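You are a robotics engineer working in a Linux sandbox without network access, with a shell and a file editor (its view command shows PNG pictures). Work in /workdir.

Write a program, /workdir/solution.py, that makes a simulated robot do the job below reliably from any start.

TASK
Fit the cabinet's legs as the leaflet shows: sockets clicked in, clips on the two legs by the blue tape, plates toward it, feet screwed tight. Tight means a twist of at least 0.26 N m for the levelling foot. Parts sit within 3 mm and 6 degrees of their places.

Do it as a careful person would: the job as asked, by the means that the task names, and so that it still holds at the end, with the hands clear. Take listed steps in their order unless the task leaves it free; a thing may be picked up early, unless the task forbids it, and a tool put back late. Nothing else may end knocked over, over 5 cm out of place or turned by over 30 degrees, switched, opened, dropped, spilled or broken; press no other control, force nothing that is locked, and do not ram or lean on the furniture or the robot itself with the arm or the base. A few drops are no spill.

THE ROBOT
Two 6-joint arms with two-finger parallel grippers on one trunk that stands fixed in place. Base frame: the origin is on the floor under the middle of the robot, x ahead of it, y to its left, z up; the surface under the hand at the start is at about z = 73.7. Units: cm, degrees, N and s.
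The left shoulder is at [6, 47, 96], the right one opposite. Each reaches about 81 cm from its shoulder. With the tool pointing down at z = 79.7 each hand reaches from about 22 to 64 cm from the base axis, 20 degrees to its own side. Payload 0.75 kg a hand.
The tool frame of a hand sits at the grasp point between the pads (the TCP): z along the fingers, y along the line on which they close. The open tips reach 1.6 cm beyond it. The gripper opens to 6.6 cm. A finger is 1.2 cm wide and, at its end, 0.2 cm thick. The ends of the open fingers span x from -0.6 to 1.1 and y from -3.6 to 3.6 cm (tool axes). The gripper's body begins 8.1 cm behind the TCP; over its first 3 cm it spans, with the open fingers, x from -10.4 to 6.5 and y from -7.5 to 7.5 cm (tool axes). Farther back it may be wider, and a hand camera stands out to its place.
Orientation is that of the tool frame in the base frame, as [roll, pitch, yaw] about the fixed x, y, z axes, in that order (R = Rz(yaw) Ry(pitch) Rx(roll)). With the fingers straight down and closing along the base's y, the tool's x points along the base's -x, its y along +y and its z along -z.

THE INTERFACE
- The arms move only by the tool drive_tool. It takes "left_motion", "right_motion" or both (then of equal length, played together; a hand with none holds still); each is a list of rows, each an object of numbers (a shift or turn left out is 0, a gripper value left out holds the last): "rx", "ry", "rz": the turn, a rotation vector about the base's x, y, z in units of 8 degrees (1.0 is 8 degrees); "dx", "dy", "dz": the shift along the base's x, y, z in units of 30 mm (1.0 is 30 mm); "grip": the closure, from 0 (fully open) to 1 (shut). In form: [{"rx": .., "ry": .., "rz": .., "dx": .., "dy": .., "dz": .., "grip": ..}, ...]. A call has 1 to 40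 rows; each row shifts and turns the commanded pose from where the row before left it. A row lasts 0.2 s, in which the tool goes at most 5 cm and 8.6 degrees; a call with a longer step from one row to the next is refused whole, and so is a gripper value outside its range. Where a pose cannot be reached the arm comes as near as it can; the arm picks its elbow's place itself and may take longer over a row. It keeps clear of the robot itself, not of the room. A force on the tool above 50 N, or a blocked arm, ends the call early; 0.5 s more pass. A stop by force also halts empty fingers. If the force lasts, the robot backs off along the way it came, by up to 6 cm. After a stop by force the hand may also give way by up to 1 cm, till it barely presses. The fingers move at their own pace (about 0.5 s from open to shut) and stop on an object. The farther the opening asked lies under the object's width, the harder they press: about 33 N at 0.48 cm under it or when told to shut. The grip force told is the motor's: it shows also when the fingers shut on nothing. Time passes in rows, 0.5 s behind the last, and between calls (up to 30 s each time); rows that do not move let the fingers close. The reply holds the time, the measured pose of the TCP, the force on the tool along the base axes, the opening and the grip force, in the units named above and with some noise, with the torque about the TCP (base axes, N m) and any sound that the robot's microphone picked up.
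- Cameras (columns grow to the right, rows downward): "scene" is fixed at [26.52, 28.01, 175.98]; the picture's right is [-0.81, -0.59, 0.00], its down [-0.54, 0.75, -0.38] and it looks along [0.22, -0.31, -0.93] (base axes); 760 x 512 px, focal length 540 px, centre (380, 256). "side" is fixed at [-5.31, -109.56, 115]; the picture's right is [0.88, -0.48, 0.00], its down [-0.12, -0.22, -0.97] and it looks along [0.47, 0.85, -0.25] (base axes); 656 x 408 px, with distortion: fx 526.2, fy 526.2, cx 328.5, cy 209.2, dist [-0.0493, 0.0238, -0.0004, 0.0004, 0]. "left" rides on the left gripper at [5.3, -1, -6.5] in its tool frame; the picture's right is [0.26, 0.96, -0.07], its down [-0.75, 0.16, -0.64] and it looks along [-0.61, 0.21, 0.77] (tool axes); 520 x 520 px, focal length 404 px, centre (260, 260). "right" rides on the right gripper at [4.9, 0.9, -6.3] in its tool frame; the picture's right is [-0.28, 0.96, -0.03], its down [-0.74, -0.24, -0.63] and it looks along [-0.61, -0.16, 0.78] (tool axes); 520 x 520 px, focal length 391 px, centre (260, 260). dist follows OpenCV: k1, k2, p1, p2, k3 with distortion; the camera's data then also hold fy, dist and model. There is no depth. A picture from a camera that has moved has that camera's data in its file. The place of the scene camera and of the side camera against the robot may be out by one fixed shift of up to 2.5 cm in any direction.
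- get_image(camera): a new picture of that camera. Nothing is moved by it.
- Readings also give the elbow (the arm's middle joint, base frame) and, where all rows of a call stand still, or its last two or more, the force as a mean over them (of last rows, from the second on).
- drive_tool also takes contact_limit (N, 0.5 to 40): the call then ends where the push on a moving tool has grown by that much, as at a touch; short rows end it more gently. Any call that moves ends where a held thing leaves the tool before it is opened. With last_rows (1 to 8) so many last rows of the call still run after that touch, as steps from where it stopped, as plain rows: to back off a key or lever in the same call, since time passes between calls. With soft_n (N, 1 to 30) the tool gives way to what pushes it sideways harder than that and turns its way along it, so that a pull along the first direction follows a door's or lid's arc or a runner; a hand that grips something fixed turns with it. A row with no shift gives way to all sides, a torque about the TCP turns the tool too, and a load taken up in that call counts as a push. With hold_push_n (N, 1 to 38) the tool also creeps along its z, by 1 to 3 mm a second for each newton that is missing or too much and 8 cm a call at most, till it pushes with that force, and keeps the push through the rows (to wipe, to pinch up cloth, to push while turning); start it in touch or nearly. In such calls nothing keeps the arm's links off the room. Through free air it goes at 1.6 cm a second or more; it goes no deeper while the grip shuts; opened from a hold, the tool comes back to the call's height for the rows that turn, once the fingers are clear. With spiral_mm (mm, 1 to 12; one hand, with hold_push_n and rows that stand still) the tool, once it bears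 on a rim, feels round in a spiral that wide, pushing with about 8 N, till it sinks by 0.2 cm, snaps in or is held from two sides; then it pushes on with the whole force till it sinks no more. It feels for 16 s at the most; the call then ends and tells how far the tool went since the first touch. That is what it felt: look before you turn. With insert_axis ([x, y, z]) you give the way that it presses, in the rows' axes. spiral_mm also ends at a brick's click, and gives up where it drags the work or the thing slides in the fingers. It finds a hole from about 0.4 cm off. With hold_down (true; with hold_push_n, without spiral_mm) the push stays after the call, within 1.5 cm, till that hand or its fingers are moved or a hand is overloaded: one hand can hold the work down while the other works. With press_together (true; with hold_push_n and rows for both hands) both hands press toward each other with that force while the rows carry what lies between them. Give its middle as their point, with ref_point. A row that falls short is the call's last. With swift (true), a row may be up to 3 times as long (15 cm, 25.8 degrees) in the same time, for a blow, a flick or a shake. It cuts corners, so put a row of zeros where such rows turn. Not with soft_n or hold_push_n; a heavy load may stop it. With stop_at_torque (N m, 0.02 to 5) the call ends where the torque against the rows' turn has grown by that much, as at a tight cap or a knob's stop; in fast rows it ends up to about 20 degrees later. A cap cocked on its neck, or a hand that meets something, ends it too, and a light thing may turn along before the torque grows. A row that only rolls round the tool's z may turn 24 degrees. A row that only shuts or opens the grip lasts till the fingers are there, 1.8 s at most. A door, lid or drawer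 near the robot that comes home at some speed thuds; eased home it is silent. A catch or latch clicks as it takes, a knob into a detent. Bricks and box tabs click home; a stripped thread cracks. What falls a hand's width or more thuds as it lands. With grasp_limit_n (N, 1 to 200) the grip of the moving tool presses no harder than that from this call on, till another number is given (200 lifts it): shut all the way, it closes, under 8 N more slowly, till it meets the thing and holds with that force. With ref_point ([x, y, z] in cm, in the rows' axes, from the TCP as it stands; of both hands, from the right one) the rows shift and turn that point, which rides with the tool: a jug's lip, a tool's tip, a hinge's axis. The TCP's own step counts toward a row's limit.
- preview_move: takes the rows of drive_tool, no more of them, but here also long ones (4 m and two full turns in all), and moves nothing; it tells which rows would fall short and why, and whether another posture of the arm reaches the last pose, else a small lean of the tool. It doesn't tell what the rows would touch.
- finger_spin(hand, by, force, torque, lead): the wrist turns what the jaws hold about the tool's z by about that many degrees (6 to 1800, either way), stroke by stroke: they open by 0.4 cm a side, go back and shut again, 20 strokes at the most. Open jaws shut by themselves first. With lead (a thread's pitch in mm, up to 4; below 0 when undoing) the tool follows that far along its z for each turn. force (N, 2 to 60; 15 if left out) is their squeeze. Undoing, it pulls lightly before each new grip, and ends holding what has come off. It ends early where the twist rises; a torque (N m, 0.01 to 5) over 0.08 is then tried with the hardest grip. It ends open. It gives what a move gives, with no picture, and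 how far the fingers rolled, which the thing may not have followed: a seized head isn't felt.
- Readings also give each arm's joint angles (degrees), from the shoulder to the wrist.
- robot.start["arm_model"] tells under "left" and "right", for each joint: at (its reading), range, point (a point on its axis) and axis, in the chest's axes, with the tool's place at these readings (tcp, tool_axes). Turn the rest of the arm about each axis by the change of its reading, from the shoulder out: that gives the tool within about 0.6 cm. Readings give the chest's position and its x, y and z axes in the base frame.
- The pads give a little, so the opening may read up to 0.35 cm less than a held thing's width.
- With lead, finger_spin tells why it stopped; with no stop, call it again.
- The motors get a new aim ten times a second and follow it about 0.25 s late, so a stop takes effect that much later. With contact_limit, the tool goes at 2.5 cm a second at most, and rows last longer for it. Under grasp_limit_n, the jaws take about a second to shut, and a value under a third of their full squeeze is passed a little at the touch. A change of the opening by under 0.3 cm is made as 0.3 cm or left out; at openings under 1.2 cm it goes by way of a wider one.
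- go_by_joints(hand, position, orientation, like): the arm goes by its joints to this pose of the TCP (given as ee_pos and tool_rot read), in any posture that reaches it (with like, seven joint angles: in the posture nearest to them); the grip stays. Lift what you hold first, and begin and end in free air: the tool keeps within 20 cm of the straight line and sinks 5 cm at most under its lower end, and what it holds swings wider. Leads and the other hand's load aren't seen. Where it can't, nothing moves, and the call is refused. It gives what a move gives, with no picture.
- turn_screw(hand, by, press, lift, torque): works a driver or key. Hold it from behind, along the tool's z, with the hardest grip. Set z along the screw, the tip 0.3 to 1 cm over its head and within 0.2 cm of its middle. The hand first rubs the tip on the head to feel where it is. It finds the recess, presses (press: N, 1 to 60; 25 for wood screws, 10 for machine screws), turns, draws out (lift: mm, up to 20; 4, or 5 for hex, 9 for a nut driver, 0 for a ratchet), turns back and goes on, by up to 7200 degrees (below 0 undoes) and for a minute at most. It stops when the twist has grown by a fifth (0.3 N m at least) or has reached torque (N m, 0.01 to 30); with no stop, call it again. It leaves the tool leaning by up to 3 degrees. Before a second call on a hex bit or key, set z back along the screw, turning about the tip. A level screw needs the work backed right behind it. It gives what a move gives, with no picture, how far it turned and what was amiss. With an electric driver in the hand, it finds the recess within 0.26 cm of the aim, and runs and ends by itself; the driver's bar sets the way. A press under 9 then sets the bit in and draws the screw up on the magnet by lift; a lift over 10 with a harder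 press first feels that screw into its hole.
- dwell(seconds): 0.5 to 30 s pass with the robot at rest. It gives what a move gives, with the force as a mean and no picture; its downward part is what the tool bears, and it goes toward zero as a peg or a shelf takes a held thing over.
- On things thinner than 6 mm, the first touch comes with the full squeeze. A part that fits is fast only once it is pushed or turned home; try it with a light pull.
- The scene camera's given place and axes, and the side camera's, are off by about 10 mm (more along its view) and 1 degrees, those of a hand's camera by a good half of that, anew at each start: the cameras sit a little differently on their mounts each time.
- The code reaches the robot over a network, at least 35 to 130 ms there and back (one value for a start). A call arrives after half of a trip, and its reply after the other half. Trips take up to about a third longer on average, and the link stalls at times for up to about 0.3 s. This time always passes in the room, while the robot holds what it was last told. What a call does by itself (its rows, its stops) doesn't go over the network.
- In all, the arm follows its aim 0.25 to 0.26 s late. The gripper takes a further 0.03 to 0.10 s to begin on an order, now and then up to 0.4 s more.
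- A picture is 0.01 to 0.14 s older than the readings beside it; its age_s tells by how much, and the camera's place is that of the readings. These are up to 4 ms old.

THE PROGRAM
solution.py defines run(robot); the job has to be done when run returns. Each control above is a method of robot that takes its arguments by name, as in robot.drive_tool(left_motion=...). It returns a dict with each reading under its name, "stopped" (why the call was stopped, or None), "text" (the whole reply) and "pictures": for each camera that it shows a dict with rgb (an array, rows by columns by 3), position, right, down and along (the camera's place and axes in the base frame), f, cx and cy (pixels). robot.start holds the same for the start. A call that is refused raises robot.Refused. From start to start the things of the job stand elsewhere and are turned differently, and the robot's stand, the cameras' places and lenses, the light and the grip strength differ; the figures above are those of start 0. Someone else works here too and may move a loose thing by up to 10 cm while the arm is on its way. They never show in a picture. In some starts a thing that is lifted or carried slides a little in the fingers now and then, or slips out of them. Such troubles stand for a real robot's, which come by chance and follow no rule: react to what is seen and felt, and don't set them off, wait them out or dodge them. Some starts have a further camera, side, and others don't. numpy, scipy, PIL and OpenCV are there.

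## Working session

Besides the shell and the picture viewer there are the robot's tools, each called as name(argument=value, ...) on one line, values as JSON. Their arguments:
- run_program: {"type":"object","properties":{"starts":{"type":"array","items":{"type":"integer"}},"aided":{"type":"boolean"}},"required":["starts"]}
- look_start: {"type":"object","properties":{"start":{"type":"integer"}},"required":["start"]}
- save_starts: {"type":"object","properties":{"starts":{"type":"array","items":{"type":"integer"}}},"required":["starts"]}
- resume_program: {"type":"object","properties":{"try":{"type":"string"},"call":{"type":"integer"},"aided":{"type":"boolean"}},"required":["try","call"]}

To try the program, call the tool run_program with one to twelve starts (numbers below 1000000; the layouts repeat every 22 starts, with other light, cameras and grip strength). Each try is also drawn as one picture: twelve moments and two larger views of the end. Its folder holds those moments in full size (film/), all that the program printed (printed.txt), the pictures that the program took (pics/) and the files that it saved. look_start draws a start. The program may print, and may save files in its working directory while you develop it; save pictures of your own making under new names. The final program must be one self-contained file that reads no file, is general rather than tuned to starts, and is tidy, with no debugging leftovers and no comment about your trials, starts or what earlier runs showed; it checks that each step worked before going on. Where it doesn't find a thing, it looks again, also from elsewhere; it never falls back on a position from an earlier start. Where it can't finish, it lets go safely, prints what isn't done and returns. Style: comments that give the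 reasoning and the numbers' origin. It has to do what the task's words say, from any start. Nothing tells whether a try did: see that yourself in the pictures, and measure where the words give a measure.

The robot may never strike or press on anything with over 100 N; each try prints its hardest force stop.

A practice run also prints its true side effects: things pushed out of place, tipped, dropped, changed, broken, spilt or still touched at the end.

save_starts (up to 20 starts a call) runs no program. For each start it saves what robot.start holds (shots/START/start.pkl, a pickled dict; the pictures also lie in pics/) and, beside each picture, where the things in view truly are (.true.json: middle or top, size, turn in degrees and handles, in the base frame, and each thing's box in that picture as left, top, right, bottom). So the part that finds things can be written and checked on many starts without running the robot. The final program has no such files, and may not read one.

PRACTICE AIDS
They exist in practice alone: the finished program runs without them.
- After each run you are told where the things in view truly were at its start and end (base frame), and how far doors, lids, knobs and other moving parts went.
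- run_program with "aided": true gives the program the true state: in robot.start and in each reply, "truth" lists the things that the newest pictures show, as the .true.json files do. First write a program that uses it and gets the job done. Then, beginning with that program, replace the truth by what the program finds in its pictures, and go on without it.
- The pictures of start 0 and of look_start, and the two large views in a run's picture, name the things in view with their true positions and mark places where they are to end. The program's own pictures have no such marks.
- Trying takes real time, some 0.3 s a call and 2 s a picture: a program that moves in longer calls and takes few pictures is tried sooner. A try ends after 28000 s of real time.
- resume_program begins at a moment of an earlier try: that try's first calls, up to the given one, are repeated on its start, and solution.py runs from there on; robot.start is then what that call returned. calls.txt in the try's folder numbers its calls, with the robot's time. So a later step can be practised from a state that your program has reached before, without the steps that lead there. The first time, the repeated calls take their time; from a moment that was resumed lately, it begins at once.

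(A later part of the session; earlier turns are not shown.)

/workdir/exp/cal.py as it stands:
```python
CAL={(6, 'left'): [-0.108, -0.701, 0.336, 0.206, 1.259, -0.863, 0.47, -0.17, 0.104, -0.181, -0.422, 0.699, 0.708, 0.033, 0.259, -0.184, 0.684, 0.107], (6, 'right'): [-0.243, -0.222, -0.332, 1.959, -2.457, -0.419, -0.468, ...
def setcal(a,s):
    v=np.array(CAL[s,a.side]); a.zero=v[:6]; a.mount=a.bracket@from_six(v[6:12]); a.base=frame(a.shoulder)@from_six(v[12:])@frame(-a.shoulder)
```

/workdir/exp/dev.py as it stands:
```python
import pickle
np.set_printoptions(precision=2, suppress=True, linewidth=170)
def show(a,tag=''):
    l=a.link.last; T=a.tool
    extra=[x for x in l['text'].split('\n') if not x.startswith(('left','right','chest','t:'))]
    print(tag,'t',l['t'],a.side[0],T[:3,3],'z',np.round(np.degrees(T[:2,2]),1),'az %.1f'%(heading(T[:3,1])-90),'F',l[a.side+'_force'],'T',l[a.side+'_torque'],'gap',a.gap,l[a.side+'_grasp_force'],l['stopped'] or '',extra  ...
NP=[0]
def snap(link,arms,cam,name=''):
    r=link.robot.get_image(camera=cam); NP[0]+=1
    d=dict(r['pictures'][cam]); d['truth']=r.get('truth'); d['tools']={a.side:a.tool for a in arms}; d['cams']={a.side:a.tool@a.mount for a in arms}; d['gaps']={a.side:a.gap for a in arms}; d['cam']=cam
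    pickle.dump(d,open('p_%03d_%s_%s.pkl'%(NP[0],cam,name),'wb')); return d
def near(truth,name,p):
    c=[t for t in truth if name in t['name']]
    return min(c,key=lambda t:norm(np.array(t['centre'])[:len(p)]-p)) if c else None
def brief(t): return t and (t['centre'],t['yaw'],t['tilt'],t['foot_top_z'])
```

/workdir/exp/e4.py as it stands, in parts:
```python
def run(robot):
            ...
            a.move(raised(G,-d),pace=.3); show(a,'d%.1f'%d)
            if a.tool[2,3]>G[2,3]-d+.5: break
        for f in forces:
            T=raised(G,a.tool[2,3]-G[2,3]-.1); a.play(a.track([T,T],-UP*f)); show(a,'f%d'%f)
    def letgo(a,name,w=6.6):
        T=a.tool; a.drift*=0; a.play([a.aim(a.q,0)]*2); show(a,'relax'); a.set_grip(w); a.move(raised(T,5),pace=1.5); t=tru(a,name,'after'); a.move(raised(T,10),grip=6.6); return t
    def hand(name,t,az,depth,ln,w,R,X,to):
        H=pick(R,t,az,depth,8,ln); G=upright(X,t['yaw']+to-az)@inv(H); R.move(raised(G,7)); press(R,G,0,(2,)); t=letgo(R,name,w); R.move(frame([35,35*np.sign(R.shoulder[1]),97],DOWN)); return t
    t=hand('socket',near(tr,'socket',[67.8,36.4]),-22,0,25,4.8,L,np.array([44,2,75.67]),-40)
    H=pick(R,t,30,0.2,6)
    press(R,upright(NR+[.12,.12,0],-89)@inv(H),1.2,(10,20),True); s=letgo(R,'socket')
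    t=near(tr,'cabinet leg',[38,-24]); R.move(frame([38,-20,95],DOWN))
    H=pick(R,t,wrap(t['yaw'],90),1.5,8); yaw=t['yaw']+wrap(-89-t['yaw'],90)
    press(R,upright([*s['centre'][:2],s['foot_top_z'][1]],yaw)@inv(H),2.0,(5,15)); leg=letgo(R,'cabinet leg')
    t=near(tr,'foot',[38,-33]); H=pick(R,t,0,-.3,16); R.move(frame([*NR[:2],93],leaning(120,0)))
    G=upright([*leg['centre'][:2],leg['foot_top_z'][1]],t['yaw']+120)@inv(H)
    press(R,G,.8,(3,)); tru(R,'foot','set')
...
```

run_program(starts=[6], aided=true)

```text
start 6: the program ran to its end; ended at 462 s after 342 calls; force stops 0; side effects: lg foot0 on the floor; lg foot0 does not stay where it was left; picture: runs/012_start6/film.png
truly, at the start (base frame, cm): cabinet floor panel middle [50.7, 6.6, 74.8], turned -89.0 degrees; cabinet leg middle [38.3, -23.8, 78.8], turned 87.0 degrees; kick board clip middle [38.3, 42.6, 74.8], turned -29.0 degrees; cabinet leg middle [46.3, -24.3, 78.8], turned 1.0 degrees; kick board clip middle [46.9, 37.9, 74.8], turned -101.0 degrees; cabinet leg middle [54.3, -24.8, 78.8], turned -98.0 degrees; cabinet leg middle [62.4, -25.3, 78.8], turned 172.0 degrees; leg socket middle [63.1, 47.8, 76.4], turned -112.0 degrees; levelling foot middle [37.8, -31.7, 75.9], turned 57.0 degrees; leg socket middle [59.8, 39.7, 76.4], turned -112.0 degrees; levelling foot middle [45.8, -32.2, 75.9], turned 96.0 degrees; leg socket middle [71.2, 44.4, 76.4], turned -112.0 degrees; levelling foot middle [53.9, -32.7, 75.9], turned 51.0 degrees; leg socket middle [67.8, 36.4, 76.4], turned -112.0 degrees; levelling foot middle [61.9, -33.2, 75.9], turned -23.0 degrees; leg block middle [50.1, -28.6, 75.0], turned -93.0 degrees
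truly, at the end (base frame, cm): cabinet floor panel middle [51.2, 7.0, 74.8], turned -89.0 degrees; cabinet leg middle [52.3, 0.9, 77.2], turned -139.0 degrees; kick board clip middle [38.3, 42.6, 74.8], turned -29.0 degrees; cabinet leg middle [46.3, -24.3, 78.8], turned 0.0 degrees; kick board clip middle [46.9, 37.9, 74.8], turned -101.0 degrees; cabinet leg middle [54.3, -24.8, 78.8], turned -97.0 degrees; cabinet leg middle [62.4, -25.3, 78.8], turned 172.0 degrees; leg socket middle [63.0, 47.8, 76.4], turned -113.0 degrees; leg socket middle [59.6, 39.8, 76.4], turned -113.0 degrees; levelling foot middle [45.8, -32.2, 75.9], turned 96.0 degrees; leg socket middle [71.0, 44.4, 76.4], turned -113.0 degrees; levelling foot middle [53.9, -32.7, 75.9], turned 51.0 degrees; leg socket middle [44.9, 5.5, 77.5], turned -82.0 degrees; levelling foot middle [61.9, -33.2, 75.9], turned -23.0 degrees; leg block middle [50.1, -28.6, 75.0], turned -93.0 degrees; socket block middle [65.3, 42.1, 74.8], turned -113.0 degrees
80 t 434.4 r [43.4  -1.56 77.59] z [-0.2  0.5] az -59.5 F [13.7, 16.1, -1.3] T [0.0, 0.09, 0.09] gap 0.0 24.1  
   truth stroke ([45.8, -32.2, 75.9], 96.0, 0, [74.3, 77.6])
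regrip t 445.4 r [42.92 -1.48 77.61] z [-0.2 -0.2] az -240.0 F [-1.4, -1.9, 1.5] T [-0.15, 0.02, 0.04] gap 0.0 25.4  
more t 446.1 r [42.94 -1.5  77.62] z [-0.2 -0.4] az -240.5 F [-12.8, -15.2, 3.9] T [0.16, 0.0, 0.1] gap 0.0 25.5  
more t 446.9 r [42.94 -1.52 77.62] z [-0.3 -0.3] az -241.4 F [-10.6, -11.6, 3.7] T [0.04, -0.13, 0.13] gap 0.0 25.1  
more t 447.6 r [42.95 -1.51 77.62] z [-0.5 -0.4] az -242.2 F [-13.0, -15.2, 4.7] T [0.04, -0.11, 0.14] gap 0.0 25.8  
more t 448.4 r [42.95 -1.46 77.62] z [-0.5 -0.5] az -243.7 F [-11.8, -14.6, 3.6] T [0.14, 0.0, 0.12] gap 0.0 25.5  
more t 449.1 r [42.95 -1.51 77.61] z [-0.4 -0.4] az -244.6 F [9.3, 11.8, 5.9] T [-0.1, 0.09, 0.13] gap 0.0 25.9  
more t 449.8 r [42.96 -1.46 77.62] z [-0.5 -0.5] az -245.4 F [-13.3, -14.7, 4.8] T [0.06, -0.08, 0.12] gap 0.0 25.9  
more t 450.6 r [42.96 -1.48 77.61] z [-0.6 -0.4] az -246.2 F [-6.3, -6.8, 3.6] T [0.03, -0.11, 0.08] gap 0.0 26.1  
more t 451.3 r [42.96 -1.52 77.62] z [-0.8 -0.4] az -247.5 F [-4.6, -6.1, 3.2] T [-0.06, -0.01, 0.12] gap 0.0 25.8  
more t 452.2 r [43.   -1.5  77.61] z [-0.9 -0.6] az -248.7 F [6.6, 8.6, 7.1] T [-0.07, 0.14, 0.09] gap 0.0 25.5  
more t 452.9 r [42.96 -1.45 77.61] z [-0.9 -0.4] az -249.5 F [-8.7, -10.8, 6.1] T [0.09, -0.08, 0.12] gap 0.0 25.9  
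more t 453.7 r [42.94 -1.45 77.6 ] z [-1.  -0.5] az -250.4 F [-12.3, -15.3, 4.1] T [0.15, 0.03, 0.11] gap 0.0 24.9  
more t 454.4 r [42.95 -1.47 77.6 ] z [-1.  -0.5] az -251.2 F [-4.9, -5.0, 4.7] T [-0.07, -0.03, 0.1] gap 0.0 25.4  
   truth end ([45.8, -32.2, 75.9], 96.0, 0, [74.3, 77.6])
more t 455.3 r [43.   -1.46 77.6 ] z [-1.1 -0.5] az -254.3 F [6.2, 7.5, 7.0] T [-0.06, 0.12, 0.09] gap 0.0 25.8  
more t 456.0 r [42.9  -1.41 77.61] z [-1.2 -0.5] az -257.4 F [-11.9, -14.6, 3.8] T [0.16, 0.01, 0.14] gap 0.0 25.9  
more t 456.8 r [42.85 -1.39 77.61] z [-1.6 -0.5] az -260.1 F [-12.8, -15.3, 5.5] T [0.06, -0.06, 0.15] gap 0.0 26.3  
more t 457.8 r [42.94 -1.42 77.61] z [-1.6 -0.5] az -263.4 F [8.9, 9.9, 6.9] T [-0.09, 0.08, 0.16] gap 0.0 25.5  
more t 458.8 r [42.9  -1.37 77.61] z [-1.8 -0.2] az -266.3 F [-5.6, -5.9, 6.4] T [0.16, -0.04, 0.11] gap 0.0 26.1  
more t 459.5 r [42.86 -1.37 77.61] z [-1.9 -0.2] az -269.5 F [-13.0, -14.8, 4.4] T [0.07, -0.07, 0.11] gap 0.0 26.0  
   truth end ([45.8, -32.2, 75.9], 96.0, 0, [74.3, 77.6])
```

```bash
cd /workdir; cut -c1-200 runs/012_start6/printed.txt | sed -n 1,140p
```

```text
shut t 10.2 l [67.76 36.43 78.48] z [22.4 -9.1] az -22.1 F [9.7, -1.8, -0.2] T [0.0, 0.11, -0.11] gap 3.92 32.8  
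   truth held ([67.7, 36.4, 84.3], -112.0, 0, [82.4, 86.2])
H [ 1.63 -0.01  3.63] [ 1.67 -0.16  3.54]
settle 2
hover t 19.7 l [44.14  2.05 79.96] z [ 18.4 -15.4] az -39.8 F [4.7, -5.8, -0.6] T [0.14, 0.06, 0.0] gap 3.92 33.2  
touch z 79.58920348378614
touch t 21.3 l [44.22  1.98 79.85] z [ 18.8 -15.7] az -40.1 F [-1.4, 1.5, 3.8] T [0.06, 0.06, -0.03] gap 3.92 33.1  
f2 t 22.2 l [44.16  2.05 79.85] z [ 18.5 -15.4] az -39.9 F [-2.0, 2.6, 3.4] T [-0.18, -0.11, 0.05] gap 3.92 32.7  
relax t 23.2 l [44.23  2.12 79.87] z [ 18.7 -15.2] az -40.0 F [1.1, 0.2, -1.6] T [-0.05, 0.01, -0.05] gap 3.92 32.6  
   truth after ([44.1, 2.1, 77.5], -130.0, 0, [75.6, 79.4])
shut t 49.7 r [42.61  0.38 79.77] z [0.7 1. ] az 30.1 F [1.6, 1.9, -3.9] T [-0.01, -0.09, 0.05] gap 0.0 25.6  
   truth held ([45.1, 1.4, 77.5], -129.0, 27, [74.6, 80.4])
H [-2.06  0.7   4.22] [-3.46  0.13 10.4 ]
settle 4
hover t 58.4 r [41.27 -9.87 86.48] z [-0.   0.1] az 70.1 F [5.0, 6.1, 1.1] T [-0.06, 0.1, -0.09] gap 0.0 25.4  
touch z 86.06061611544412
touch t 60.0 r [41.27 -9.92 85.95] z [-0.1 -0.1] az 70.1 F [0.6, 0.8, 3.3] T [-0.06, 0.1, 0.04] gap 0.0 25.7  
circle 0.1 t 63.7 r [ 41.13 -10.13  85.18] z [-0.8 -0.5] az 70.1 F [11.3, 9.5, -1.1] T [0.01, 0.12, 0.05] gap 0.0 25.7  
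d0.4 t 65.1 r [ 41.13 -10.14  85.57] z [-0.2  0.1] az 70.1 F [10.8, 10.4, -2.1] T [0.01, 0.13, 0.02] gap 0.0 26.1  
d0.8 t 66.4 r [ 41.18 -10.25  85.23] z [ 0.1 -0. ] az 70.2 F [0.9, 1.4, 2.3] T [0.0, 0.13, 0.09] gap 0.0 26.3  
d1.2 t 67.8 r [ 41.08 -10.15  84.75] z [-0.2  0.1] az 70.1 F [1.0, 0.5, 1.3] T [-0.1, 0.04, 0.02] gap 0.0 25.9  
f10 t 68.7 r [ 40.9  -10.48  83.87] z [-0.7 -0.8] az 70.2 F [1.4, 1.5, 2.8] T [0.06, 0.02, 0.08] gap 0.0 26.1  
f20 t 69.7 r [ 40.37 -10.91  81.81] z [-2. -2.] az 70.2 F [0.4, 0.1, 2.2] T [-0.11, 0.03, 0.09] gap 0.0 25.5  
relax t 70.6 r [ 40.33 -10.91  81.78] z [-2.1 -2. ] az 70.4 F [5.0, 6.3, -1.6] T [-0.09, 0.04, -0.1] gap 0.0 25.5  
   truth after ([45.1, 1.4, 77.5], -129.0, 27, [74.6, 80.4])
shut t 88.6 r [ 38.19 -23.86  81.8 ] z [-0.3 -0.2] az -3.0 F [0.8, 0.9, -0.1] T [0.0, 0.03, -0.06] gap 2.99 33.1  
   truth held ([38.3, -23.9, 86.8], 87.0, 3, [82.2, 91.4])
H [-0.14  0.09  7.5 ] [-0.01 -0.05  7.48]
settle 8
hover t 100.6 r [42.6  -1.57 86.55] z [-0.5 -0.9] az 0.8 F [9.3, 9.4, 0.9] T [-0.05, 0.0, 0.0] gap 2.99 33.1  
touch z 87.8773004987801
touch t 105.8 r [42.76 -1.49 87.22] z [ 0.1 -0.1] az 1.0 F [2.9, 3.2, -2.6] T [0.04, 0.03, 0.06] gap 2.99 32.8  
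d0.4 t 109.3 r [42.57 -1.36 86.79] z [-0.4 -0.5] az 1.0 F [-10.1, -12.9, -0.9] T [0.09, 0.01, 0.02] gap 2.99 33.4  
d0.8 t 112.9 r [42.77 -1.25 86.35] z [-0.  -0.2] az 1.0 F [8.6, 10.0, -0.1] T [-0.05, 0.13, -0.06] gap 2.99 32.7  
d1.2 t 116.3 r [42.67 -1.35 85.93] z [-0.3 -0.6] az 1.0 F [-10.6, -13.2, -1.1] T [0.08, -0.04, -0.03] gap 2.99 33.1  
d1.6 t 119.8 r [42.87 -1.13 85.89] z [ 0.1 -0.1] az 1.0 F [4.4, 7.3, 0.1] T [0.11, 0.02, 0.01] gap 2.99 32.7  
d2.0 t 123.2 r [42.74 -1.22 84.85] z [-0.3 -0.6] az 1.0 F [-8.8, -13.0, -0.1] T [0.02, -0.11, -0.05] gap 2.99 33.3  
f5 t 124.2 r [42.6  -1.31 83.4 ] z [-1.1 -1.3] az 1.0 F [-9.8, -9.5, -0.2] T [-0.02, 0.04, -0.09] gap 2.99 32.8  
f15 t 125.2 r [42.77 -1.   83.2 ] z [-0.5 -0.8] az 1.1 F [-9.1, -10.8, 16.8] T [0.25, 0.03, -0.05] gap 2.95 32.5  
relax t 126.1 r [42.62 -1.02 83.58] z [-0.7 -1. ] az 1.2 F [-10.0, -12.6, -0.3] T [0.02, -0.03, 0.03] gap 2.95 32.9  
   truth after ([43.2, -1.6, 80.2], 90.0, 0, [75.6, 84.7])
shut t 143.5 r [ 37.9  -31.65  77.93] z [0.1 0.2] az -0.0 F [-5.4, -1.5, -0.5] T [-0.04, -0.08, 0.06] gap 4.45 32.8  
   truth held ([37.6, -31.8, 91.9], 57.0, 0, [90.2, 93.6])
H [ 0.11 -0.07  3.63] [ 0.17 -0.17  3.66]
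settle 8
hover t 159.1 r [42.91 -1.95 88.43] z [ 0.1 -0.2] az -240.2 F [13.3, 13.7, 3.9] T [0.02, 0.13, 0.04] gap 4.45 32.9  
touch z 88.35521583865192
touch t 160.8 r [42.57 -1.81 88.48] z [-0.3 -0.8] az -239.9 F [-11.4, -13.5, 1.2] T [0.1, 0.03, 0.05] gap 4.45 33.1  
d0.4 t 162.3 r [42.72 -1.66 88.45] z [ 0.  -0.1] az -240.0 F [-4.1, -4.7, 7.1] T [0.11, 0.02, -0.07] gap 4.45 33.0  
d0.8 t 164.1 r [42.78 -1.6  88.46] z [ 0.2 -0. ] az -240.0 F [-6.3, -6.3, 8.0] T [0.05, 0.06, -0.08] gap 4.45 33.2  
f3 t 165.0 r [42.65 -1.82 88.43] z [-0.3 -0.6] az -240.0 F [9.6, 12.8, 6.0] T [0.0, 0.13, 0.06] gap 4.45 33.1  
   truth set ([43.1, -2.2, 86.3], 176.0, 1, [84.6, 88.0])
s0 30 t 166.8 r [42.64 -1.82 88.46] z [-0.3 -0.6] az -269.6 F [4.1, 4.9, 5.9] T [0.09, -0.02, 0.12] gap 4.45 33.4  
s0 60 t 168.6 r [42.45 -1.88 88.48] z [-0.7 -0.9] az 60.4 F [-7.9, -9.4, 2.0] T [-0.01, 0.09, 0.09] gap 4.45 32.9  
s0 90 t 170.5 r [42.7  -1.8  88.47] z [-0.4 -0.2] az 30.0 F [9.0, 11.5, 7.2] T [-0.06, 0.04, 0.13] gap 4.45 32.9  
s0 120 t 172.3 r [42.83 -1.97 88.44] z [-0.6 -0.3] az 0.2 F [-1.2, 0.0, 4.7] T [0.09, 0.03, 0.14] gap 4.45 32.9  
s0 150 t 174.0 r [42.81 -1.95 88.44] z [-0.6 -0.4] az -29.6 F [-11.4, -13.3, 0.7] T [0.14, -0.02, 0.07] gap 4.45 33.0  
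s0 180 t 175.8 r [42.88 -1.96 88.43] z [-0.5 -0.2] az -59.8 F [-10.4, -12.2, 0.4] T [0.14, 0.01, 0.11] gap 4.45 33.2  
   truth stroke ([43.3, -2.4, 86.3], -4.0, 0, [84.6, 88.0])
regrip t 191.2 r [42.73 -1.93 88.55] z [-0.  -0.5] az -240.0 F [-5.9, -6.4, -1.3] T [0.09, 0.0, 0.02] gap 0.0 22.9  
s1 30 t 193.0 r [42.56 -1.88 88.47] z [-0.4 -0.6] az -269.8 F [-9.8, -11.7, -0.7] T [-0.01, -0.08, 0.08] gap 0.0 21.9  
s1 60 t 194.7 r [42.63 -1.81 88.87] z [-0.2 -0.3] az 60.3 F [-11.5, -14.3, -1.7] T [0.03, -0.12, 0.08] gap 0.0 22.1  
s1 90 t 196.5 r [42.82 -1.97 88.43] z [-0.4 -0.3] az 30.1 F [11.9, 14.5, 0.1] T [-0.07, 0.08, 0.11] gap 0.0 22.7  
s1 120 t 198.2 r [43.02 -1.98 88.77] z [-0.2  0.1] az 0.2 F [-6.8, -7.6, -0.2] T [-0.14, 0.0, 0.1] gap 0.0 22.0  
s1 150 t 200.0 r [43.05 -1.98 88.94] z [-0.2  0.2] az -29.6 F [-2.2, -3.3, 0.6] T [0.06, -0.08, 0.09] gap 0.0 22.3  
s1 180 t 201.8 r [43.03 -2.04 88.81] z [-0.3  0.1] az -59.6 F [4.6, 5.0, -0.2] T [0.01, 0.07, 0.1] gap 0.0 22.6  
   truth stroke ([45.8, -32.2, 75.9], 96.0, 0, [74.3, 77.6])
regrip t 217.5 r [42.67 -1.85 88.71] z [ 0.  -0.2] az -239.9 F [-3.7, -5.3, 1.1] T [-0.06, 0.05, -0.04] gap 0.0 26.1  
s2 30 t 219.2 r [42.7  -1.84 88.24] z [-0.5 -0.3] az 90.0 F [8.6, 8.2, 1.4] T [-0.09, 0.03, 0.12] gap 0.0 25.9  
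s2 60 t 221.0 r [42.79 -1.88 87.51] z [-0.6 -0.3] az 60.1 F [10.9, 12.9, 0.1] T [-0.07, 0.11, 0.11] gap 0.0 26.2  
s2 90 t 222.8 r [42.97 -1.91 86.53] z [-0.8 -0.4] az 30.1 F [4.6, 5.4, -1.4] T [0.04, -0.01, 0.1] gap 0.0 25.9  
s2 120 t 224.6 r [43.25 -1.68 85.85] z [-0.4 -0.1] az 0.3 F [10.7, 11.9, 0.6] T [-0.12, 0.02, 0.07] gap 0.0 25.9  
s2 150 t 226.3 r [43.16 -1.59 85.32] z [-0.6 -0.1] az -29.4 F [-4.9, -4.8, -1.8] T [0.02, -0.08, 0.12] gap 0.0 25.3  
s2 180 t 228.1 r [43.56 -1.9  84.83] z [-0.4 -0.1] az -60.0 F [13.2, 15.5, -1.9] T [0.02, 0.06, 0.09] gap 0.0 25.6  
   truth stroke ([45.8, -32.2, 75.9], 96.0, 0, [74.3, 77.6])
regrip t 240.0 r [42.9  -1.66 84.87] z [-0.3 -0.6] az -239.9 F [-9.5, -11.8, -0.4] T [0.07, -0.08, 0.08] gap 0.0 25.4  
s3 30 t 241.7 r [42.69 -1.47 84.05] z [-1.1 -1.1] az -269.6 F [-13.1, -15.6, -0.1] T [0.09, 0.0, 0.14] gap 0.0 25.9  
s3 60 t 243.5 r [43.05 -1.55 83.28] z [-0.9 -0.9] az 60.1 F [-6.2, -9.2, 1.5] T [-0.02, 0.09, 0.08] gap 0.0 25.6  
s3 90 t 245.2 r [43.19 -1.48 82.43] z [-0.8 -0.5] az 30.3 F [-0.2, -0.4, -0.9] T [0.09, 0.01, 0.07] gap 0.0 26.1  
s3 120 t 247.0 r [43.26 -1.53 81.9 ] z [-0.8 -0.3] az 0.2 F [13.8, 16.3, -2.4] T [-0.08, 0.01, 0.13] gap 0.0 25.2  
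s3 150 t 248.9 r [43.26 -1.66 81.47] z [-0.8 -0.4] az -29.6 F [7.3, 9.3, -1.9] T [-0.1, 0.06, 0.11] gap 0.0 25.8  
s3 180 t 250.7 r [43.42 -1.82 80.93] z [-0.4 -0.3] az -60.0 F [15.3, 18.1, -3.5] T [-0.01, 0.17, 0.11] gap 0.0 25.7  
   truth stroke ([45.8, -32.2, 75.9], 96.0, 0, [74.3, 77.6])
regrip t 263.7 r [42.84 -1.5  80.84] z [-0.4 -0.3] az -239.9 F [-5.3, -8.0, -1.0] T [-0.01, -0.09, -0.05] gap 0.0 25.4  
s4 30 t 265.7 r [42.78 -1.69 79.95] z [-1.  -1.2] az -269.9 F [-6.6, -7.0, 1.2] T [-0.09, 0.01, 0.1] gap 0.0 25.8  
s4 60 t 267.4 r [42.73 -1.51 79.13] z [-1.1 -1. ] az 60.2 F [-14.1, -17.2, 2.3] T [0.14, 0.01, 0.14] gap 0.0 25.7  
s4 90 t 269.2 r [43.12 -1.35 78.51] z [-0.7 -0.2] az 30.3 F [2.4, 5.2, 2.7] T [-0.09, 0.04, 0.09] gap 0.0 26.2  
s4 120 t 270.9 r [42.89 -1.64 77.85] z [-1.2 -0.8] az 0.2 F [-1.9, -2.1, -2.7] T [-0.11, 0.0, 0.1] gap 0.0 26.2  
s4 150 t 272.7 r [43.31 -1.63 77.79] z [-0.7 -0.2] az -29.8 F [-1.3, -1.4, -0.9] T [-0.03, 0.06, 0.08] gap 0.0 25.8  
s4 180 t 274.4 r [43.33 -1.63 77.68] z [-0.4  0.1] az -59.7 F [11.1, 14.3, -1.6] T [-0.07, 0.06, 0.11] gap 0.0 25.6  
   truth stroke ([45.8, -32.2, 75.9], 96.0, 0, [74.3, 77.6])
regrip t 286.8 r [43.04 -1.4  77.59] z [ 0.3 -0. ] az -239.9 F [6.8, 8.9, 2.6] T [-0.04, 0.12, -0.08] gap 0.0 25.4  
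s5 30 t 289.4 r [42.95 -1.4  77.63] z [-0.6 -0.3] az -269.7 F [-8.3, -10.1, 6.6] T [-0.12, 0.01, 0.12] gap 0.0 25.5  
s5 60 t 291.2 r [42.93 -1.29 77.59] z [-0.7 -0.3] az 60.4 F [-5.0, -5.4, 6.5] T [0.04, -0.03, 0.14] gap 0.0 25.8  
s5 90 t 293.0 r [43.07 -1.14 77.62] z [-0.5  0. ] az 30.5 F [-12.4, -13.6, 6.9] T [0.13, -0.03, 0.11] gap 0.0 25.4  
s5 120 t 294.7 r [43.36 -1.54 77.59] z [-0.4 -0.1] az 0.4 F [-0.2, -0.7, -1.3] T [0.15, 0.0, 0.1] gap 0.0 25.8  
s5 150 t 296.5 r [43.42 -1.52 77.6 ] z [-0.4  0.1] az -29.6 F [11.9, 13.9, -2.0] T [-0.05, 0.1, 0.13] gap 0.0 26.1  
s5 180 t 298.2 r [43.35 -1.65 77.6 ] z [-0.2  0.2] az -59.6 F [0.8, 0.6, -2.9] T [0.09, -0.04, 0.11] gap 0.0 25.8  
   truth stroke ([45.8, -32.2, 75.9], 96.0, 0, [74.3, 77.6])
regrip t 309.9 r [43.01 -1.43 77.6 ] z [-0.1 -0.2] az -239.8 F [-7.7, -8.8, 4.1] T [-0.08, 0.1, 0.07] gap 0.0 26.3  
s6 30 t 311.7 r [42.96 -1.52 77.61] z [-0.2 -0.4] az -269.9 F [-11.2, -13.5, 6.1] T [0.09, -0.08, 0.13] gap 0.0 25.9  
s6 60 t 313.5 r [42.93 -1.45 77.59] z [-0.5 -0.4] az 60.3 F [-9.8, -11.8, 7.9] T [-0.05, 0.04, 0.16] gap 0.0 26.2  
s6 90 t 315.3 r [42.93 -1.24 77.62] z [-0.7 -0.4] az 30.5 F [-7.7, -8.0, 6.4] T [-0.08, 0.09, 0.09] gap 0.0 25.5  
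s6 120 t 317.2 r [43.22 -1.43 77.61] z [-0.6  0.2] az 0.4 F [7.1, 9.2, -2.2] T [0.13, -0.05, 0.11] gap 0.0 25.7  
s6 150 t 319.0 r [43.23 -1.61 77.59] z [-0.5  0.2] az -29.6 F [14.1, 17.7, -2.8] T [-0.06, 0.16, 0.07] gap 0.0 25.6  
s6 180 t 320.7 r [43.29 -1.73 77.58] z [-0.2  0.4] az -59.6 F [10.6, 12.7, -0.4] T [0.02, 0.11, 0.11] gap 0.0 25.8  
   truth stroke ([45.8, -32.2, 75.9], 96.0, 0, [74.3, 77.6])
regrip t 333.2 r [42.85 -1.32 77.63] z [0.3 0.1] az -240.0 F [12.7, 16.6, -4.0] T [-0.15, 0.05, 0.02] gap 0.0 25.1  
s7 30 t 335.8 r [42.77 -1.28 77.62] z [-0.5 -0.6] az -270.0 F [-12.1, -16.3, 7.8] T [0.13, 0.0, 0.12] gap 0.0 25.3  
s7 60 t 337.5 r [42.71 -1.15 77.65] z [-0.7 -0.7] az 60.8 F [-13.2, -15.4, 7.4] T [0.08, -0.1, 0.13] gap 0.0 25.5  
s7 90 t 339.3 r [43.11 -1.21 77.61] z [-0.7 -0.4] az 30.3 F [7.1, 9.5, 9.1] T [-0.1, 0.17, 0.08] gap 0.0 25.5  
s7 120 t 341.0 r [43.31 -1.4  77.68] z [-0.5 -0.2] az 0.1 F [2.4, 2.6, -0.5] T [0.05, 0.07, 0.1] gap 0.0 25.1  
s7 150 t 342.9 r [43.27 -1.54 77.81] z [-0.5 -0.3] az -29.6 F [-10.0, -10.6, -0.1] T [0.02, -0.08, 0.15] gap 0.0 25.2  
s7 180 t 344.6 r [43.31 -1.59 77.6 ] z [-0.6 -0.1] az -59.7 F [8.8, 11.2, -3.0] T [0.01, 0.16, 0.07] gap 0.0 24.8  
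   truth stroke ([45.8, -32.2, 75.9], 96.0, 0, [74.3, 77.6])
regrip t 355.5 r [42.99 -1.49 77.62] z [-0.2 -0.2] az -239.9 F [-12.8, -15.7, 2.9] T [0.06, -0.13, 0.04] gap 0.0 25.7  
s8 30 t 357.3 r [43.04 -1.52 77.62] z [-0.5 -0.6] az -269.9 F [-7.4, -10.5, 9.2] T [-0.08, 0.05, 0.09] gap 0.0 26.0  
s8 60 t 359.2 r [43.03 -1.29 77.61] z [-0.5 -0.4] az 60.3 F [0.2, -1.2, 8.5] T [0.05, -0.08, 0.11] gap 0.0 25.3  
s8 90 t 360.9 r [42.97 -1.06 77.64] z [-0.8 -0.4] az 30.6 F [-12.4, -14.9, 7.2] T [0.07, -0.09, 0.13] gap 0.0 26.1  
s8 120 t 362.7 r [43.42 -1.46 77.6 ] z [-0.5 -0.1] az 0.3 F [13.0, 14.8, -1.2] T [0.01, 0.17, 0.12] gap 0.0 25.9  
s8 150 t 364.5 r [43.37 -1.55 77.69] z [-0.5 -0.2] az -29.7 F [-6.8, -7.1, -1.2] T [0.02, -0.05, 0.1] gap 0.0 25.6  
s8 180 t 366.3 r [43.46 -1.64 77.59] z [-0.2  0.2] az -59.8 F [14.3, 16.9, -0.8] T [-0.03, 0.13, 0.11] gap 0.0 25.8  
   truth stroke ([45.8, -32.2, 75.9], 96.0, 0, [74.3, 77.6])
regrip t 377.9 r [42.93 -1.51 77.61] z [-0.1 -0. ] az -239.9 F [15.4, 18.4, -4.3] T [-0.15, 0.03, 0.0] gap 0.0 23.5  
s9 30 t 380.4 r [42.91 -1.54 77.64] z [-0.5 -0.8] az -269.7 F [-12.4, -16.4, 8.3] T [0.12, -0.04, 0.1] gap 0.0 23.3  
s9 60 t 382.2 r [42.88 -1.38 77.64] z [-0.8 -0.7] az 60.6 F [-9.2, -9.4, 7.9] T [-0.09, 0.04, 0.14] gap 0.0 23.6  
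s9 90 t 383.9 r [43.03 -1.25 77.62] z [-0.6 -0.3] az 30.5 F [-11.5, -12.5, 5.7] T [0.03, -0.03, 0.13] gap 0.0 23.8  
s9 120 t 385.7 r [43.15 -1.48 77.6 ] z [-0.8 -0.4] az 0.6 F [-7.1, -8.4, -0.3] T [0.03, -0.05, 0.12] gap 0.0 23.7  
s9 150 t 387.4 r [43.34 -1.58 77.59] z [-0.5 -0. ] az -29.4 F [12.4, 16.3, -0.9] T [-0.09, 0.15, 0.11] gap 0.0 24.0  
s9 180 t 389.2 r [43.24 -1.68 77.59] z [-0.4  0.1] az -59.5 F [-0.3, 0.5, -0.8] T [0.1, -0.08, 0.11] gap 0.0 23.6  
   truth stroke ([45.8, -32.2, 75.9], 96.0, 0, [74.3, 77.6])
regrip t 400.7 r [42.93 -1.49 77.74] z [-0.2 -0.4] az -239.7 F [-9.4, -11.2, -0.3] T [0.15, 0.0, 0.05] gap 0.0 25.8  
s10 30 t 402.5 r [42.8  -1.57 77.61] z [-0.7 -0.7] az -269.8 F [-11.7, -14.3, 8.1] T [0.06, -0.09, 0.1] gap 0.0 26.3  
s10 60 t 404.2 r [42.71 -1.35 77.62] z [-1.1 -0.9] az 60.5 F [-13.9, -15.4, 8.8] T [0.1, -0.06, 0.11] gap 0.0 26.0  
s10 90 t 406.0 r [42.79 -1.26 77.63] z [-1.  -0.6] az 30.8 F [-2.4, -1.7, 7.1] T [-0.12, 0.05, 0.13] gap 0.0 25.7  
s10 120 t 407.9 r [43.16 -1.51 77.61] z [-1.  -0.4] az 0.4 F [11.1, 15.0, -0.1] T [0.0, 0.04, 0.11] gap 0.0 26.0  
s10 150 t 409.6 r [43.32 -1.56 77.59] z [-0.8 -0. ] az -29.6 F [12.8, 17.0, -0.6] T [-0.13, -0.01, 0.13] gap 0.0 26.1  
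s10 180 t 411.4 r [43.16 -1.68 77.62] z [-0.8  0.1] az -59.6 F [12.8, 15.7, -0.7] T [-0.06, 0.05, 0.13] gap 0.0 25.5  
   truth stroke ([45.8, -32.2, 75.9], 96.0, 0, [74.3, 77.6])
regrip t 423.9 r [42.88 -1.33 77.6 ] z [0.  0.1] az -239.7 F [-8.2, -11.7, 3.9] T [0.01, -0.07, 0.08] gap 0.0 24.8  
```

```bash
cd /workdir
sed -i 's/np.array(\[44,2,75.67\]),-40)/np.array([40.5,-1.5,75.67]),-50)/; s/a.set_grip(0); show(a,.shut.);/a.set_grip(0); show(a,"shut"); assert a.gap>1;/; s/a.set_grip(0); show(a,.regrip.)/a.set_grip(0); show(a,"regrip"); assert a.gap>1/' exp/e4.py
cat src/10_geometry.py src/20_arm.py exp/dev.py exp/cal.py exp/e4.py > solution.py
```

```text
(no output)
```

run_program(starts=[6], aided=true)

```text
start 6: the program ran to its end; ended at 353 s after 247 calls; force stops 0; side effects: none; picture: runs/013_start6/film.png
truly, at the start (base frame, cm): cabinet floor panel middle [50.7, 6.6, 74.8], turned -89.0 degrees; cabinet leg middle [38.3, -23.8, 78.8], turned 87.0 degrees; kick board clip middle [38.3, 42.6, 74.8], turned -29.0 degrees; cabinet leg middle [46.3, -24.3, 78.8], turned 1.0 degrees; kick board clip middle [46.9, 37.9, 74.8], turned -101.0 degrees; cabinet leg middle [54.3, -24.8, 78.8], turned -98.0 degrees; cabinet leg middle [62.4, -25.3, 78.8], turned 172.0 degrees; leg socket middle [63.1, 47.8, 76.4], turned -112.0 degrees; levelling foot middle [37.8, -31.7, 75.9], turned 57.0 degrees; leg socket middle [59.8, 39.7, 76.4], turned -112.0 degrees; levelling foot middle [45.8, -32.2, 75.9], turned 96.0 degrees; leg socket middle [71.2, 44.4, 76.4], turned -112.0 degrees; levelling foot middle [53.9, -32.7, 75.9], turned 51.0 degrees; leg socket middle [67.8, 36.4, 76.4], turned -112.0 degrees; levelling foot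 middle [61.9, -33.2, 75.9], turned -23.0 degrees; leg block middle [50.1, -28.6, 75.0], turned -93.0 degrees
truly, at the end (base frame, cm): cabinet floor panel middle [53.5, 3.3, 74.8], turned -113.0 degrees; cabinet leg middle [40.5, -5.4, 81.1], turned 69.0 degrees; kick board clip middle [38.3, 42.6, 74.8], turned -29.0 degrees; cabinet leg middle [46.3, -24.3, 78.8], turned 1.0 degrees; kick board clip middle [46.9, 37.9, 74.8], turned -101.0 degrees; cabinet leg middle [54.3, -24.8, 78.8], turned -97.0 degrees; cabinet leg middle [62.4, -25.3, 78.8], turned 172.0 degrees; leg socket middle [63.2, 47.6, 76.4], turned -112.0 degrees; levelling foot middle [40.5, -5.4, 85.6], turned -150.0 degrees; leg socket middle [59.8, 39.6, 76.4], turned -113.0 degrees; levelling foot middle [45.8, -32.3, 75.9], turned 96.0 degrees; leg socket middle [71.2, 44.3, 76.4], turned -112.0 degrees; levelling foot middle [53.9, -32.7, 75.9], turned 51.0 degrees; leg socket middle [40.4, -5.4, 76.5], turned -113.0 degrees; levelling foot middle [61.9, -33.2, 75.9], turned -23.0 degrees; leg block middle [50.1, -28.6, 75.0], turned -93.0 degrees
ap 4.52 32.8 stopped in row 6 (right hand): the torque grew by the amount asked; the commanded pose is now the measured one ['stopped in row 6 (right hand): the torque grew by the amount asked; the commanded pose is now the measured one']
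   truth stroke ([41.8, -6.5, 85.5], -136.0, 1, [83.8, 87.2])
more t 337.7 r [42.01 -6.3  87.74] z [-0.6  0.2] az -21.5 F [-4.2, -4.6, -0.6] T [0.13, -0.15, 0.37] gap 4.52 33.4  
more t 338.5 r [42.02 -6.3  87.72] z [-0.6  0.2] az -22.3 F [3.5, 3.5, 1.2] T [0.04, 0.05, 0.48] gap 4.52 33.2  
more t 339.3 r [42.01 -6.3  87.73] z [-0.6  0.2] az -23.2 F [-5.7, -8.1, 0.5] T [0.17, -0.16, 0.71] gap 4.52 33.0  
more t 340.0 r [41.95 -6.29 87.71] z [-0.8  0.1] az -23.8 F [-6.9, -8.2, 0.4] T [0.21, -0.15, 0.81] gap 4.52 32.4  
more t 340.8 r [41.94 -6.26 87.71] z [-0.7  0.2] az -24.5 F [2.4, 2.0, 0.5] T [0.12, -0.06, 0.85] gap 4.52 33.2  
more t 341.5 r [41.69 -6.14 87.72] z [-1.  -0.1] az -25.5 F [-12.1, -13.4, 0.0] T [0.28, -0.07, 0.8] gap 4.52 33.1  
more t 342.2 r [41.65 -6.08 87.71] z [-1. -0.] az -26.3 F [-1.4, -2.0, 0.1] T [-0.02, 0.07, 0.82] gap 4.52 33.5  
more t 343.0 r [41.64 -5.98 87.72] z [-0.9  0.1] az -27.4 F [-2.4, -3.1, 0.8] T [0.09, 0.07, 0.87] gap 4.52 32.5  
more t 343.7 r [41.59 -5.94 87.73] z [-0.9  0.1] az -28.0 F [-3.6, -4.5, -0.7] T [0.18, -0.16, 0.87] gap 4.52 32.6  
more t 344.7 r [41.46 -5.9  87.75] z [-1.2  0. ] az -29.3 F [-5.0, -4.8, 0.6] T [-0.07, 0.11, 0.75] gap 4.52 32.9  
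more t 345.4 r [41.46 -5.85 87.75] z [-1.1  0. ] az -30.5 F [-6.6, -6.4, 0.2] T [0.19, 0.07, 0.78] gap 4.52 32.9  
more t 346.2 r [41.46 -5.82 87.74] z [-1.1  0.2] az -31.1 F [3.2, 6.0, 1.5] T [-0.14, 0.13, 0.83] gap 4.52 33.0  
   truth end ([41.2, -6.0, 85.5], -145.0, 2, [83.8, 87.3])
more t 347.0 r [41.39 -5.8  87.78] z [-1.2  0. ] az -33.5 F [-12.1, -12.0, 0.2] T [0.27, -0.19, 0.95] gap 4.52 32.7  
more t 347.7 r [41.34 -5.71 87.78] z [-1.2  0.1] az -36.5 F [-5.0, -4.0, 0.1] T [0.07, 0.04, 1.03] gap 4.52 33.4  
more t 348.6 r [41.22 -5.63 87.76] z [-1.5  0.2] az -39.3 F [-5.4, -3.6, 1.2] T [0.16, -0.08, 1.07] gap 4.52 32.1  
more t 349.3 r [41.19 -5.65 87.76] z [-1.6  0.1] az -42.2 F [-5.9, -5.0, -0.4] T [0.21, -0.16, 1.04] gap 4.52 33.2  
more t 350.1 r [41.16 -5.67 87.82] z [-1.8 -0. ] az -45.3 F [-11.7, -11.3, 0.1] T [0.15, -0.16, 1.02] gap 4.52 33.5  
more t 350.8 r [41.19 -5.58 87.8 ] z [-1.7  0.3] az -48.5 F [-1.0, 1.3, 2.6] T [0.0, 0.14, 1.02] gap 4.52 33.1  
   truth end ([40.9, -5.6, 85.6], -160.0, 3, [83.7, 87.4])
```

```bash
cd /workdir; cut -c1-170 runs/013_start6/printed.txt | sed -n 11,50p | sed 's/ t [0-9.]* / /; s/gap.*\[/[/'; echo; sed -n '51,$p' runs/013_start6/printed.txt | sed -E 's/ t [0-9.]* r / /; s/ z \[[^]]*\]//; s/F \[[^]]*, ([^],]*)\]/F \1/; s/T \[[^]]*, ([^],]*)\]/T \1/' | cut -c1-130 | grep -v -E '^s[0-9]+ (30|60|120|150) .*T 0.[01]'
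```

```text
shut r [40.67 -1.78 79.09] z [-0.1 -0.2] az 30.1 F [-3.0, -5.5, 1.6] T [-0.07, 0.06, -0.02] gap 5.02 32.8  
   truth held ([40.7, -1.8, 83.6], -140.0, 0, [81.7, 85.5])
H [-0.08  0.06  3.49] [-0.04 -0.13  3.37]
settle 8
hover r [42.17 -6.56 79.4 ] z [-0.  -0.5] az 80.9 F [-1.3, -2.3, -1.3] T [-0.05, 0.09, -0.03] gap 5.02 32.8  
touch z 79.04100036364373
touch r [42.23 -6.48 79.04] z [ 0.4 -0.6] az 81.3 F [-7.8, -7.7, 2.2] T [0.04, -0.15, -0.09] gap 5.02 33.0  
circle 0.1 r [42.16 -6.62 78.88] z [-0.2 -0.9] az 80.9 F [7.3, 7.6, 1.3] T [-0.11, 0.21, -0.05] gap 5.02 33.5  
d0.4 r [42.15 -6.63 78.87] z [ 0.2 -0.7] az 81.1 F [4.9, 5.2, 0.5] T [0.1, 0.07, -0.15] gap 5.02 32.9  
d0.8 r [42.19 -6.58 78.88] z [ 0.3 -0.6] az 81.1 F [-1.3, -2.0, 10.0] T [-0.2, 0.26, -0.17] gap 5.02 33.2  
f10 r [42.16 -6.74 78.32] z [ 0.  -0.7] az 81.0 F [3.9, 3.4, 6.6] T [0.03, 0.09, -0.26] gap 5.02 32.5  
f20 r [42.2  -6.73 77.85] z [ 0.1 -0.7] az 80.9 F [-5.4, -6.8, 16.5] T [0.24, -0.29, -0.14] ['heard: snap']
relax r [42.19 -6.68 77.81] z [ 0.1 -0.7] az 81.0 F [-0.2, 0.6, 1.2] T [0.12, -0.16, -0.01] gap 5.02 32.9  
   truth after ([42.2, -6.7, 76.4], -89.0, 0, [74.5, 78.3])
shut r [ 38.37 -23.72  81.85] z [0.2 0. ] az -3.0 F [-2.3, -1.2, -0.2] T [0.06, -0.05, -0.08] gap 2.95 33.0  
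   truth held ([38.0, -24.0, 86.6], 87.0, 1, [82.1, 91.1])
H [ 0.08 -0.09  7.55] [ 0.17 -0.08  7.5 ]
settle 6
hover r [42.4  -6.59 86.27] z [-0.4 -0.3] az 1.2 F [1.1, 1.4, -1.4] T [0.03, -0.11, -0.05] gap 2.95 33.1  
touch z 85.80133170035344
touch r [42.48 -6.57 85.75] z [-0.2 -0.3] az 1.3 F [3.6, 4.8, 1.9] T [-0.11, 0.04, 0.02] gap 2.95 32.7  
d0.4 r [42.38 -6.52 85.52] z [-0.3 -0.1] az 1.3 F [-1.3, -1.0, 0.5] T [-0.1, -0.01, -0.06] gap 2.95 32.8  
d0.8 r [42.4  -6.54 85.09] z [-0.2 -0.2] az 1.3 F [4.6, 3.9, 2.6] T [-0.04, 0.06, 0.0] gap 2.95 32.9  
d1.2 r [42.34 -6.53 84.73] z [-0.2 -0.2] az 1.4 F [-9.2, -11.3, 0.2] T [0.22, -0.17, 0.05] gap 2.95 33.3  
d1.6 r [42.42 -6.53 84.35] z [-0.3 -0. ] az 1.2 F [1.1, 2.0, 0.9] T [0.09, 0.04, 0.01] gap 2.95 32.5  
d2.0 r [42.41 -6.51 84.14] z [-0.2 -0. ] az 1.3 F [-6.6, -6.8, 4.9] T [0.16, -0.06, 0.07] gap 2.95 33.1  
f5 r [42.41 -6.51 84.15] z [-0.2 -0.1] az 1.3 F [-1.6, -1.4, 3.4] T [0.06, -0.04, -0.01] gap 2.95 32.6  
f15 r [42.42 -6.51 84.16] z [-0.3 -0.3] az 1.3 F [-2.4, -3.3, 14.1] T [0.17, -0.27, 0.01] gap 2.95 33.7  
relax r [42.4  -6.48 84.12] z [-0.3 -0.3] az 1.3 F [9.8, 11.8, 0.4] T [-0.15, 0.1, 0.02] gap 2.95 33.0  
   truth after ([42.2, -6.7, 81.0], 91.0, 0, [76.5, 85.5])
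shut r [ 37.78 -31.65  77.9 ] z [0. 0.] az 0.2 F [-0.3, 0.5, 4.5] T [0.03, -0.03, 0.05] gap 4.45 33.1  
   truth held ([37.6, -31.9, 91.8], 57.0, 0, [90.1, 93.4])
H [-0.02 -0.05  3.6 ] [ 0.11 -0.09  3.6 ]
settle 0
hover r [42.07 -6.66 89.51] z [ 0.3 -0.1] az -239.5 F [-0.7, -0.9, 2.1] T [-0.04, 0.09, 0.08] gap 4.45 33.0  
touch z 89.09815835076239
touch r [42.12 -6.58 88.95] z [0.4 0.1] az -239.8 F [-9.0, -9.6, 1.1] T [0.33, -0.14, 0.17] gap 4.45 33.1  
d0.4 r [42.14 -6.58 88.94] z [0.5 0.1] az -239.9 F [3.5, 3.9, 4.7] T [-0.05, 0.25, 0.01] gap 4.45 32.9  
d0.8 r [42.17 -6.56 88.91] z [0.6 0.2] az -239.9 F [4.8, 5.6, 10.8] T [-0.2, 0.5, 0.04] gap 4.45 32.8  
f3 r [42.17 -6.57 88.92] z [0.5 0.2] az -239.9 F [-2.7, -3.5, 4.5] T [0.34, -0.21, -0.05] gap 4.45 32.9  

   truth set ([42.0, -6.7, 86.9], 177.0, 1, [85.2, 88.6])
s0 30 [42.2  -6.55 88.96] az -269.5 F -1.2 T 0.21 gap 4.45 33.5  
s0 90 [42.22 -6.48 88.88] az 30.5 F 1.5 T 0.16 gap 4.45 32.5  
s0 180 [42.26 -6.57 88.78] az -59.4 F 2.9 T 0.12 gap 4.45 33.3  
   truth stroke ([42.1, -6.7, 86.7], -3.0, 0, [85.1, 88.4])
regrip [42.16 -6.6  89.02] az -239.7 F 0.0 T 0.08 gap 4.45 33.1  
s1 90 [42.19 -6.42 88.94] az 30.7 F 2.1 T 0.1 gap 4.45 33.4  
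s1 180 [42.29 -6.47 88.83] az -59.2 F 1.2 T 0.14 gap 4.45 33.4  
   truth stroke ([42.1, -6.6, 86.6], 179.0, 1, [84.9, 88.3])
regrip [42.08 -6.61 88.89] az -239.6 F 3.2 T -0.08 gap 4.46 33.0  
s2 90 [42.16 -6.43 88.86] az 30.7 F 3.3 T 0.13 gap 4.46 32.9  
s2 180 [42.3  -6.51 88.76] az -59.4 F -2.3 T 0.11 gap 4.46 33.5  
   truth stroke ([42.1, -6.6, 86.5], 0.0, 1, [84.8, 88.1])
regrip [42.16 -6.75 88.78] az -240.1 F 0.3 T 0.01 gap 4.48 33.2  
s3 90 [42.04 -6.4  88.68] az 31.0 F 4.6 T 0.16 gap 4.48 33.2  
s3 180 [42.26 -6.43 88.57] az -59.3 F 2.0 T 0.08 gap 4.48 32.9  
   truth stroke ([42.2, -6.7, 86.3], -179.0, 1, [84.6, 88.0])
regrip [42.05 -6.66 88.68] az -239.7 F -0.2 T 0.04 gap 4.48 33.2  
s4 90 [42.13 -6.42 88.6 ] az 30.9 F 3.3 T 0.15 gap 4.48 33.0  
s4 180 [42.28 -6.52 88.52] az -59.1 F -0.1 T 0.13 gap 4.48 32.7  
   truth stroke ([42.1, -6.6, 86.2], 1.0, 1, [84.5, 87.9])
regrip [41.97 -6.57 88.48] az -239.8 F 1.0 T -0.11 gap 4.48 33.1  
s5 90 [42.15 -6.34 88.42] az 30.5 F 4.0 T 0.12 gap 4.48 33.0  
s5 180 [42.34 -6.55 88.29] az -59.4 F 2.2 T 0.15 gap 4.48 33.2  
   truth stroke ([42.1, -6.6, 86.0], -178.0, 1, [84.3, 87.7])
regrip [42.06 -6.61 88.39] az -239.8 F 0.4 T 0.11 gap 4.46 32.8  
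s6 90 [42.28 -6.48 88.29] az 30.5 F 4.2 T 0.15 gap 4.46 32.6  
s6 180 [42.29 -6.63 88.19] az -59.5 F 3.1 T 0.11 gap 4.46 32.8  
   truth stroke ([42.1, -6.7, 85.9], 2.0, 0, [84.2, 87.5])
regrip [42.05 -6.68 88.13] az -239.9 F 0.9 T 0.04 gap 4.5 32.4  
s7 90 [42.09 -6.38 88.06] az 30.5 F 3.6 T 0.11 gap 4.5 33.2  
s7 180 [42.26 -6.49 87.97] az -59.4 F 1.3 T 0.15 gap 4.5 32.4  
   truth stroke ([42.1, -6.6, 85.7], -176.0, 1, [84.0, 87.4])
regrip [42.07 -6.66 87.98] az -239.9 F -0.2 T -0.04 gap 4.5 32.9  
s8 30 [42.12 -6.6  87.97] az -269.5 F 0.6 T 0.2 gap 4.5 32.9  
s8 90 [42.13 -6.51 87.9 ] az 30.6 F 3.8 T 0.16 gap 4.5 32.6  
s8 180 [42.23 -6.55 87.82] az -59.1 F 0.3 T 0.06 gap 4.5 33.0  
   truth stroke ([42.1, -6.7, 85.6], 5.0, 0, [83.9, 87.3])
regrip [42.02 -6.55 87.92] az -239.7 F 0.3 T 0.09 gap 4.52 32.6  
s9 90 [42.12 -6.41 87.77] az 30.6 F 4.2 T 0.14 gap 4.52 32.7  
s9 120 [42.18 -6.43 87.75] az 0.7 F 0.0 T 0.23 gap 4.52 32.9  
   truth stroke ([41.8, -6.5, 85.5], -136.0, 1, [83.8, 87.2])
more [42.01 -6.3  87.74] az -21.5 F -0.6 T 0.37 gap 4.52 33.4  
more [42.02 -6.3  87.72] az -22.3 F 1.2 T 0.48 gap 4.52 33.2  
more [42.01 -6.3  87.73] az -23.2 F 0.5 T 0.71 gap 4.52 33.0  
more [41.95 -6.29 87.71] az -23.8 F 0.4 T 0.81 gap 4.52 32.4  
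more [41.94 -6.26 87.71] az -24.5 F 0.5 T 0.85 gap 4.52 33.2  
more [41.69 -6.14 87.72] az -25.5 F 0.0 T 0.8 gap 4.52 33.1  
more [41.65 -6.08 87.71] az -26.3 F 0.1 T 0.82 gap 4.52 33.5  
more [41.64 -5.98 87.72] az -27.4 F 0.8 T 0.87 gap 4.52 32.5  
more [41.59 -5.94 87.73] az -28.0 F -0.7 T 0.87 gap 4.52 32.6  
more [41.46 -5.9  87.75] az -29.3 F 0.6 T 0.75 gap 4.52 32.9  
more [41.46 -5.85 87.75] az -30.5 F 0.2 T 0.78 gap 4.52 32.9  
more [41.46 -5.82 87.74] az -31.1 F 1.5 T 0.83 gap 4.52 33.0  
   truth end ([41.2, -6.0, 85.5], -145.0, 2, [83.8, 87.3])
more [41.39 -5.8  87.78] az -33.5 F 0.2 T 0.95 gap 4.52 32.7  
more [41.34 -5.71 87.78] az -36.5 F 0.1 T 1.03 gap 4.52 33.4  
more [41.22 -5.63 87.76] az -39.3 F 1.2 T 1.07 gap 4.52 32.1  
more [41.19 -5.65 87.76] az -42.2 F -0.4 T 1.04 gap 4.52 33.2  
more [41.16 -5.67 87.82] az -45.3 F 0.1 T 1.02 gap 4.52 33.5  
more [41.19 -5.58 87.8 ] az -48.5 F 2.6 T 1.02 gap 4.52 33.1  
   truth end ([40.9, -5.6, 85.6], -160.0, 3, [83.7, 87.4])
```

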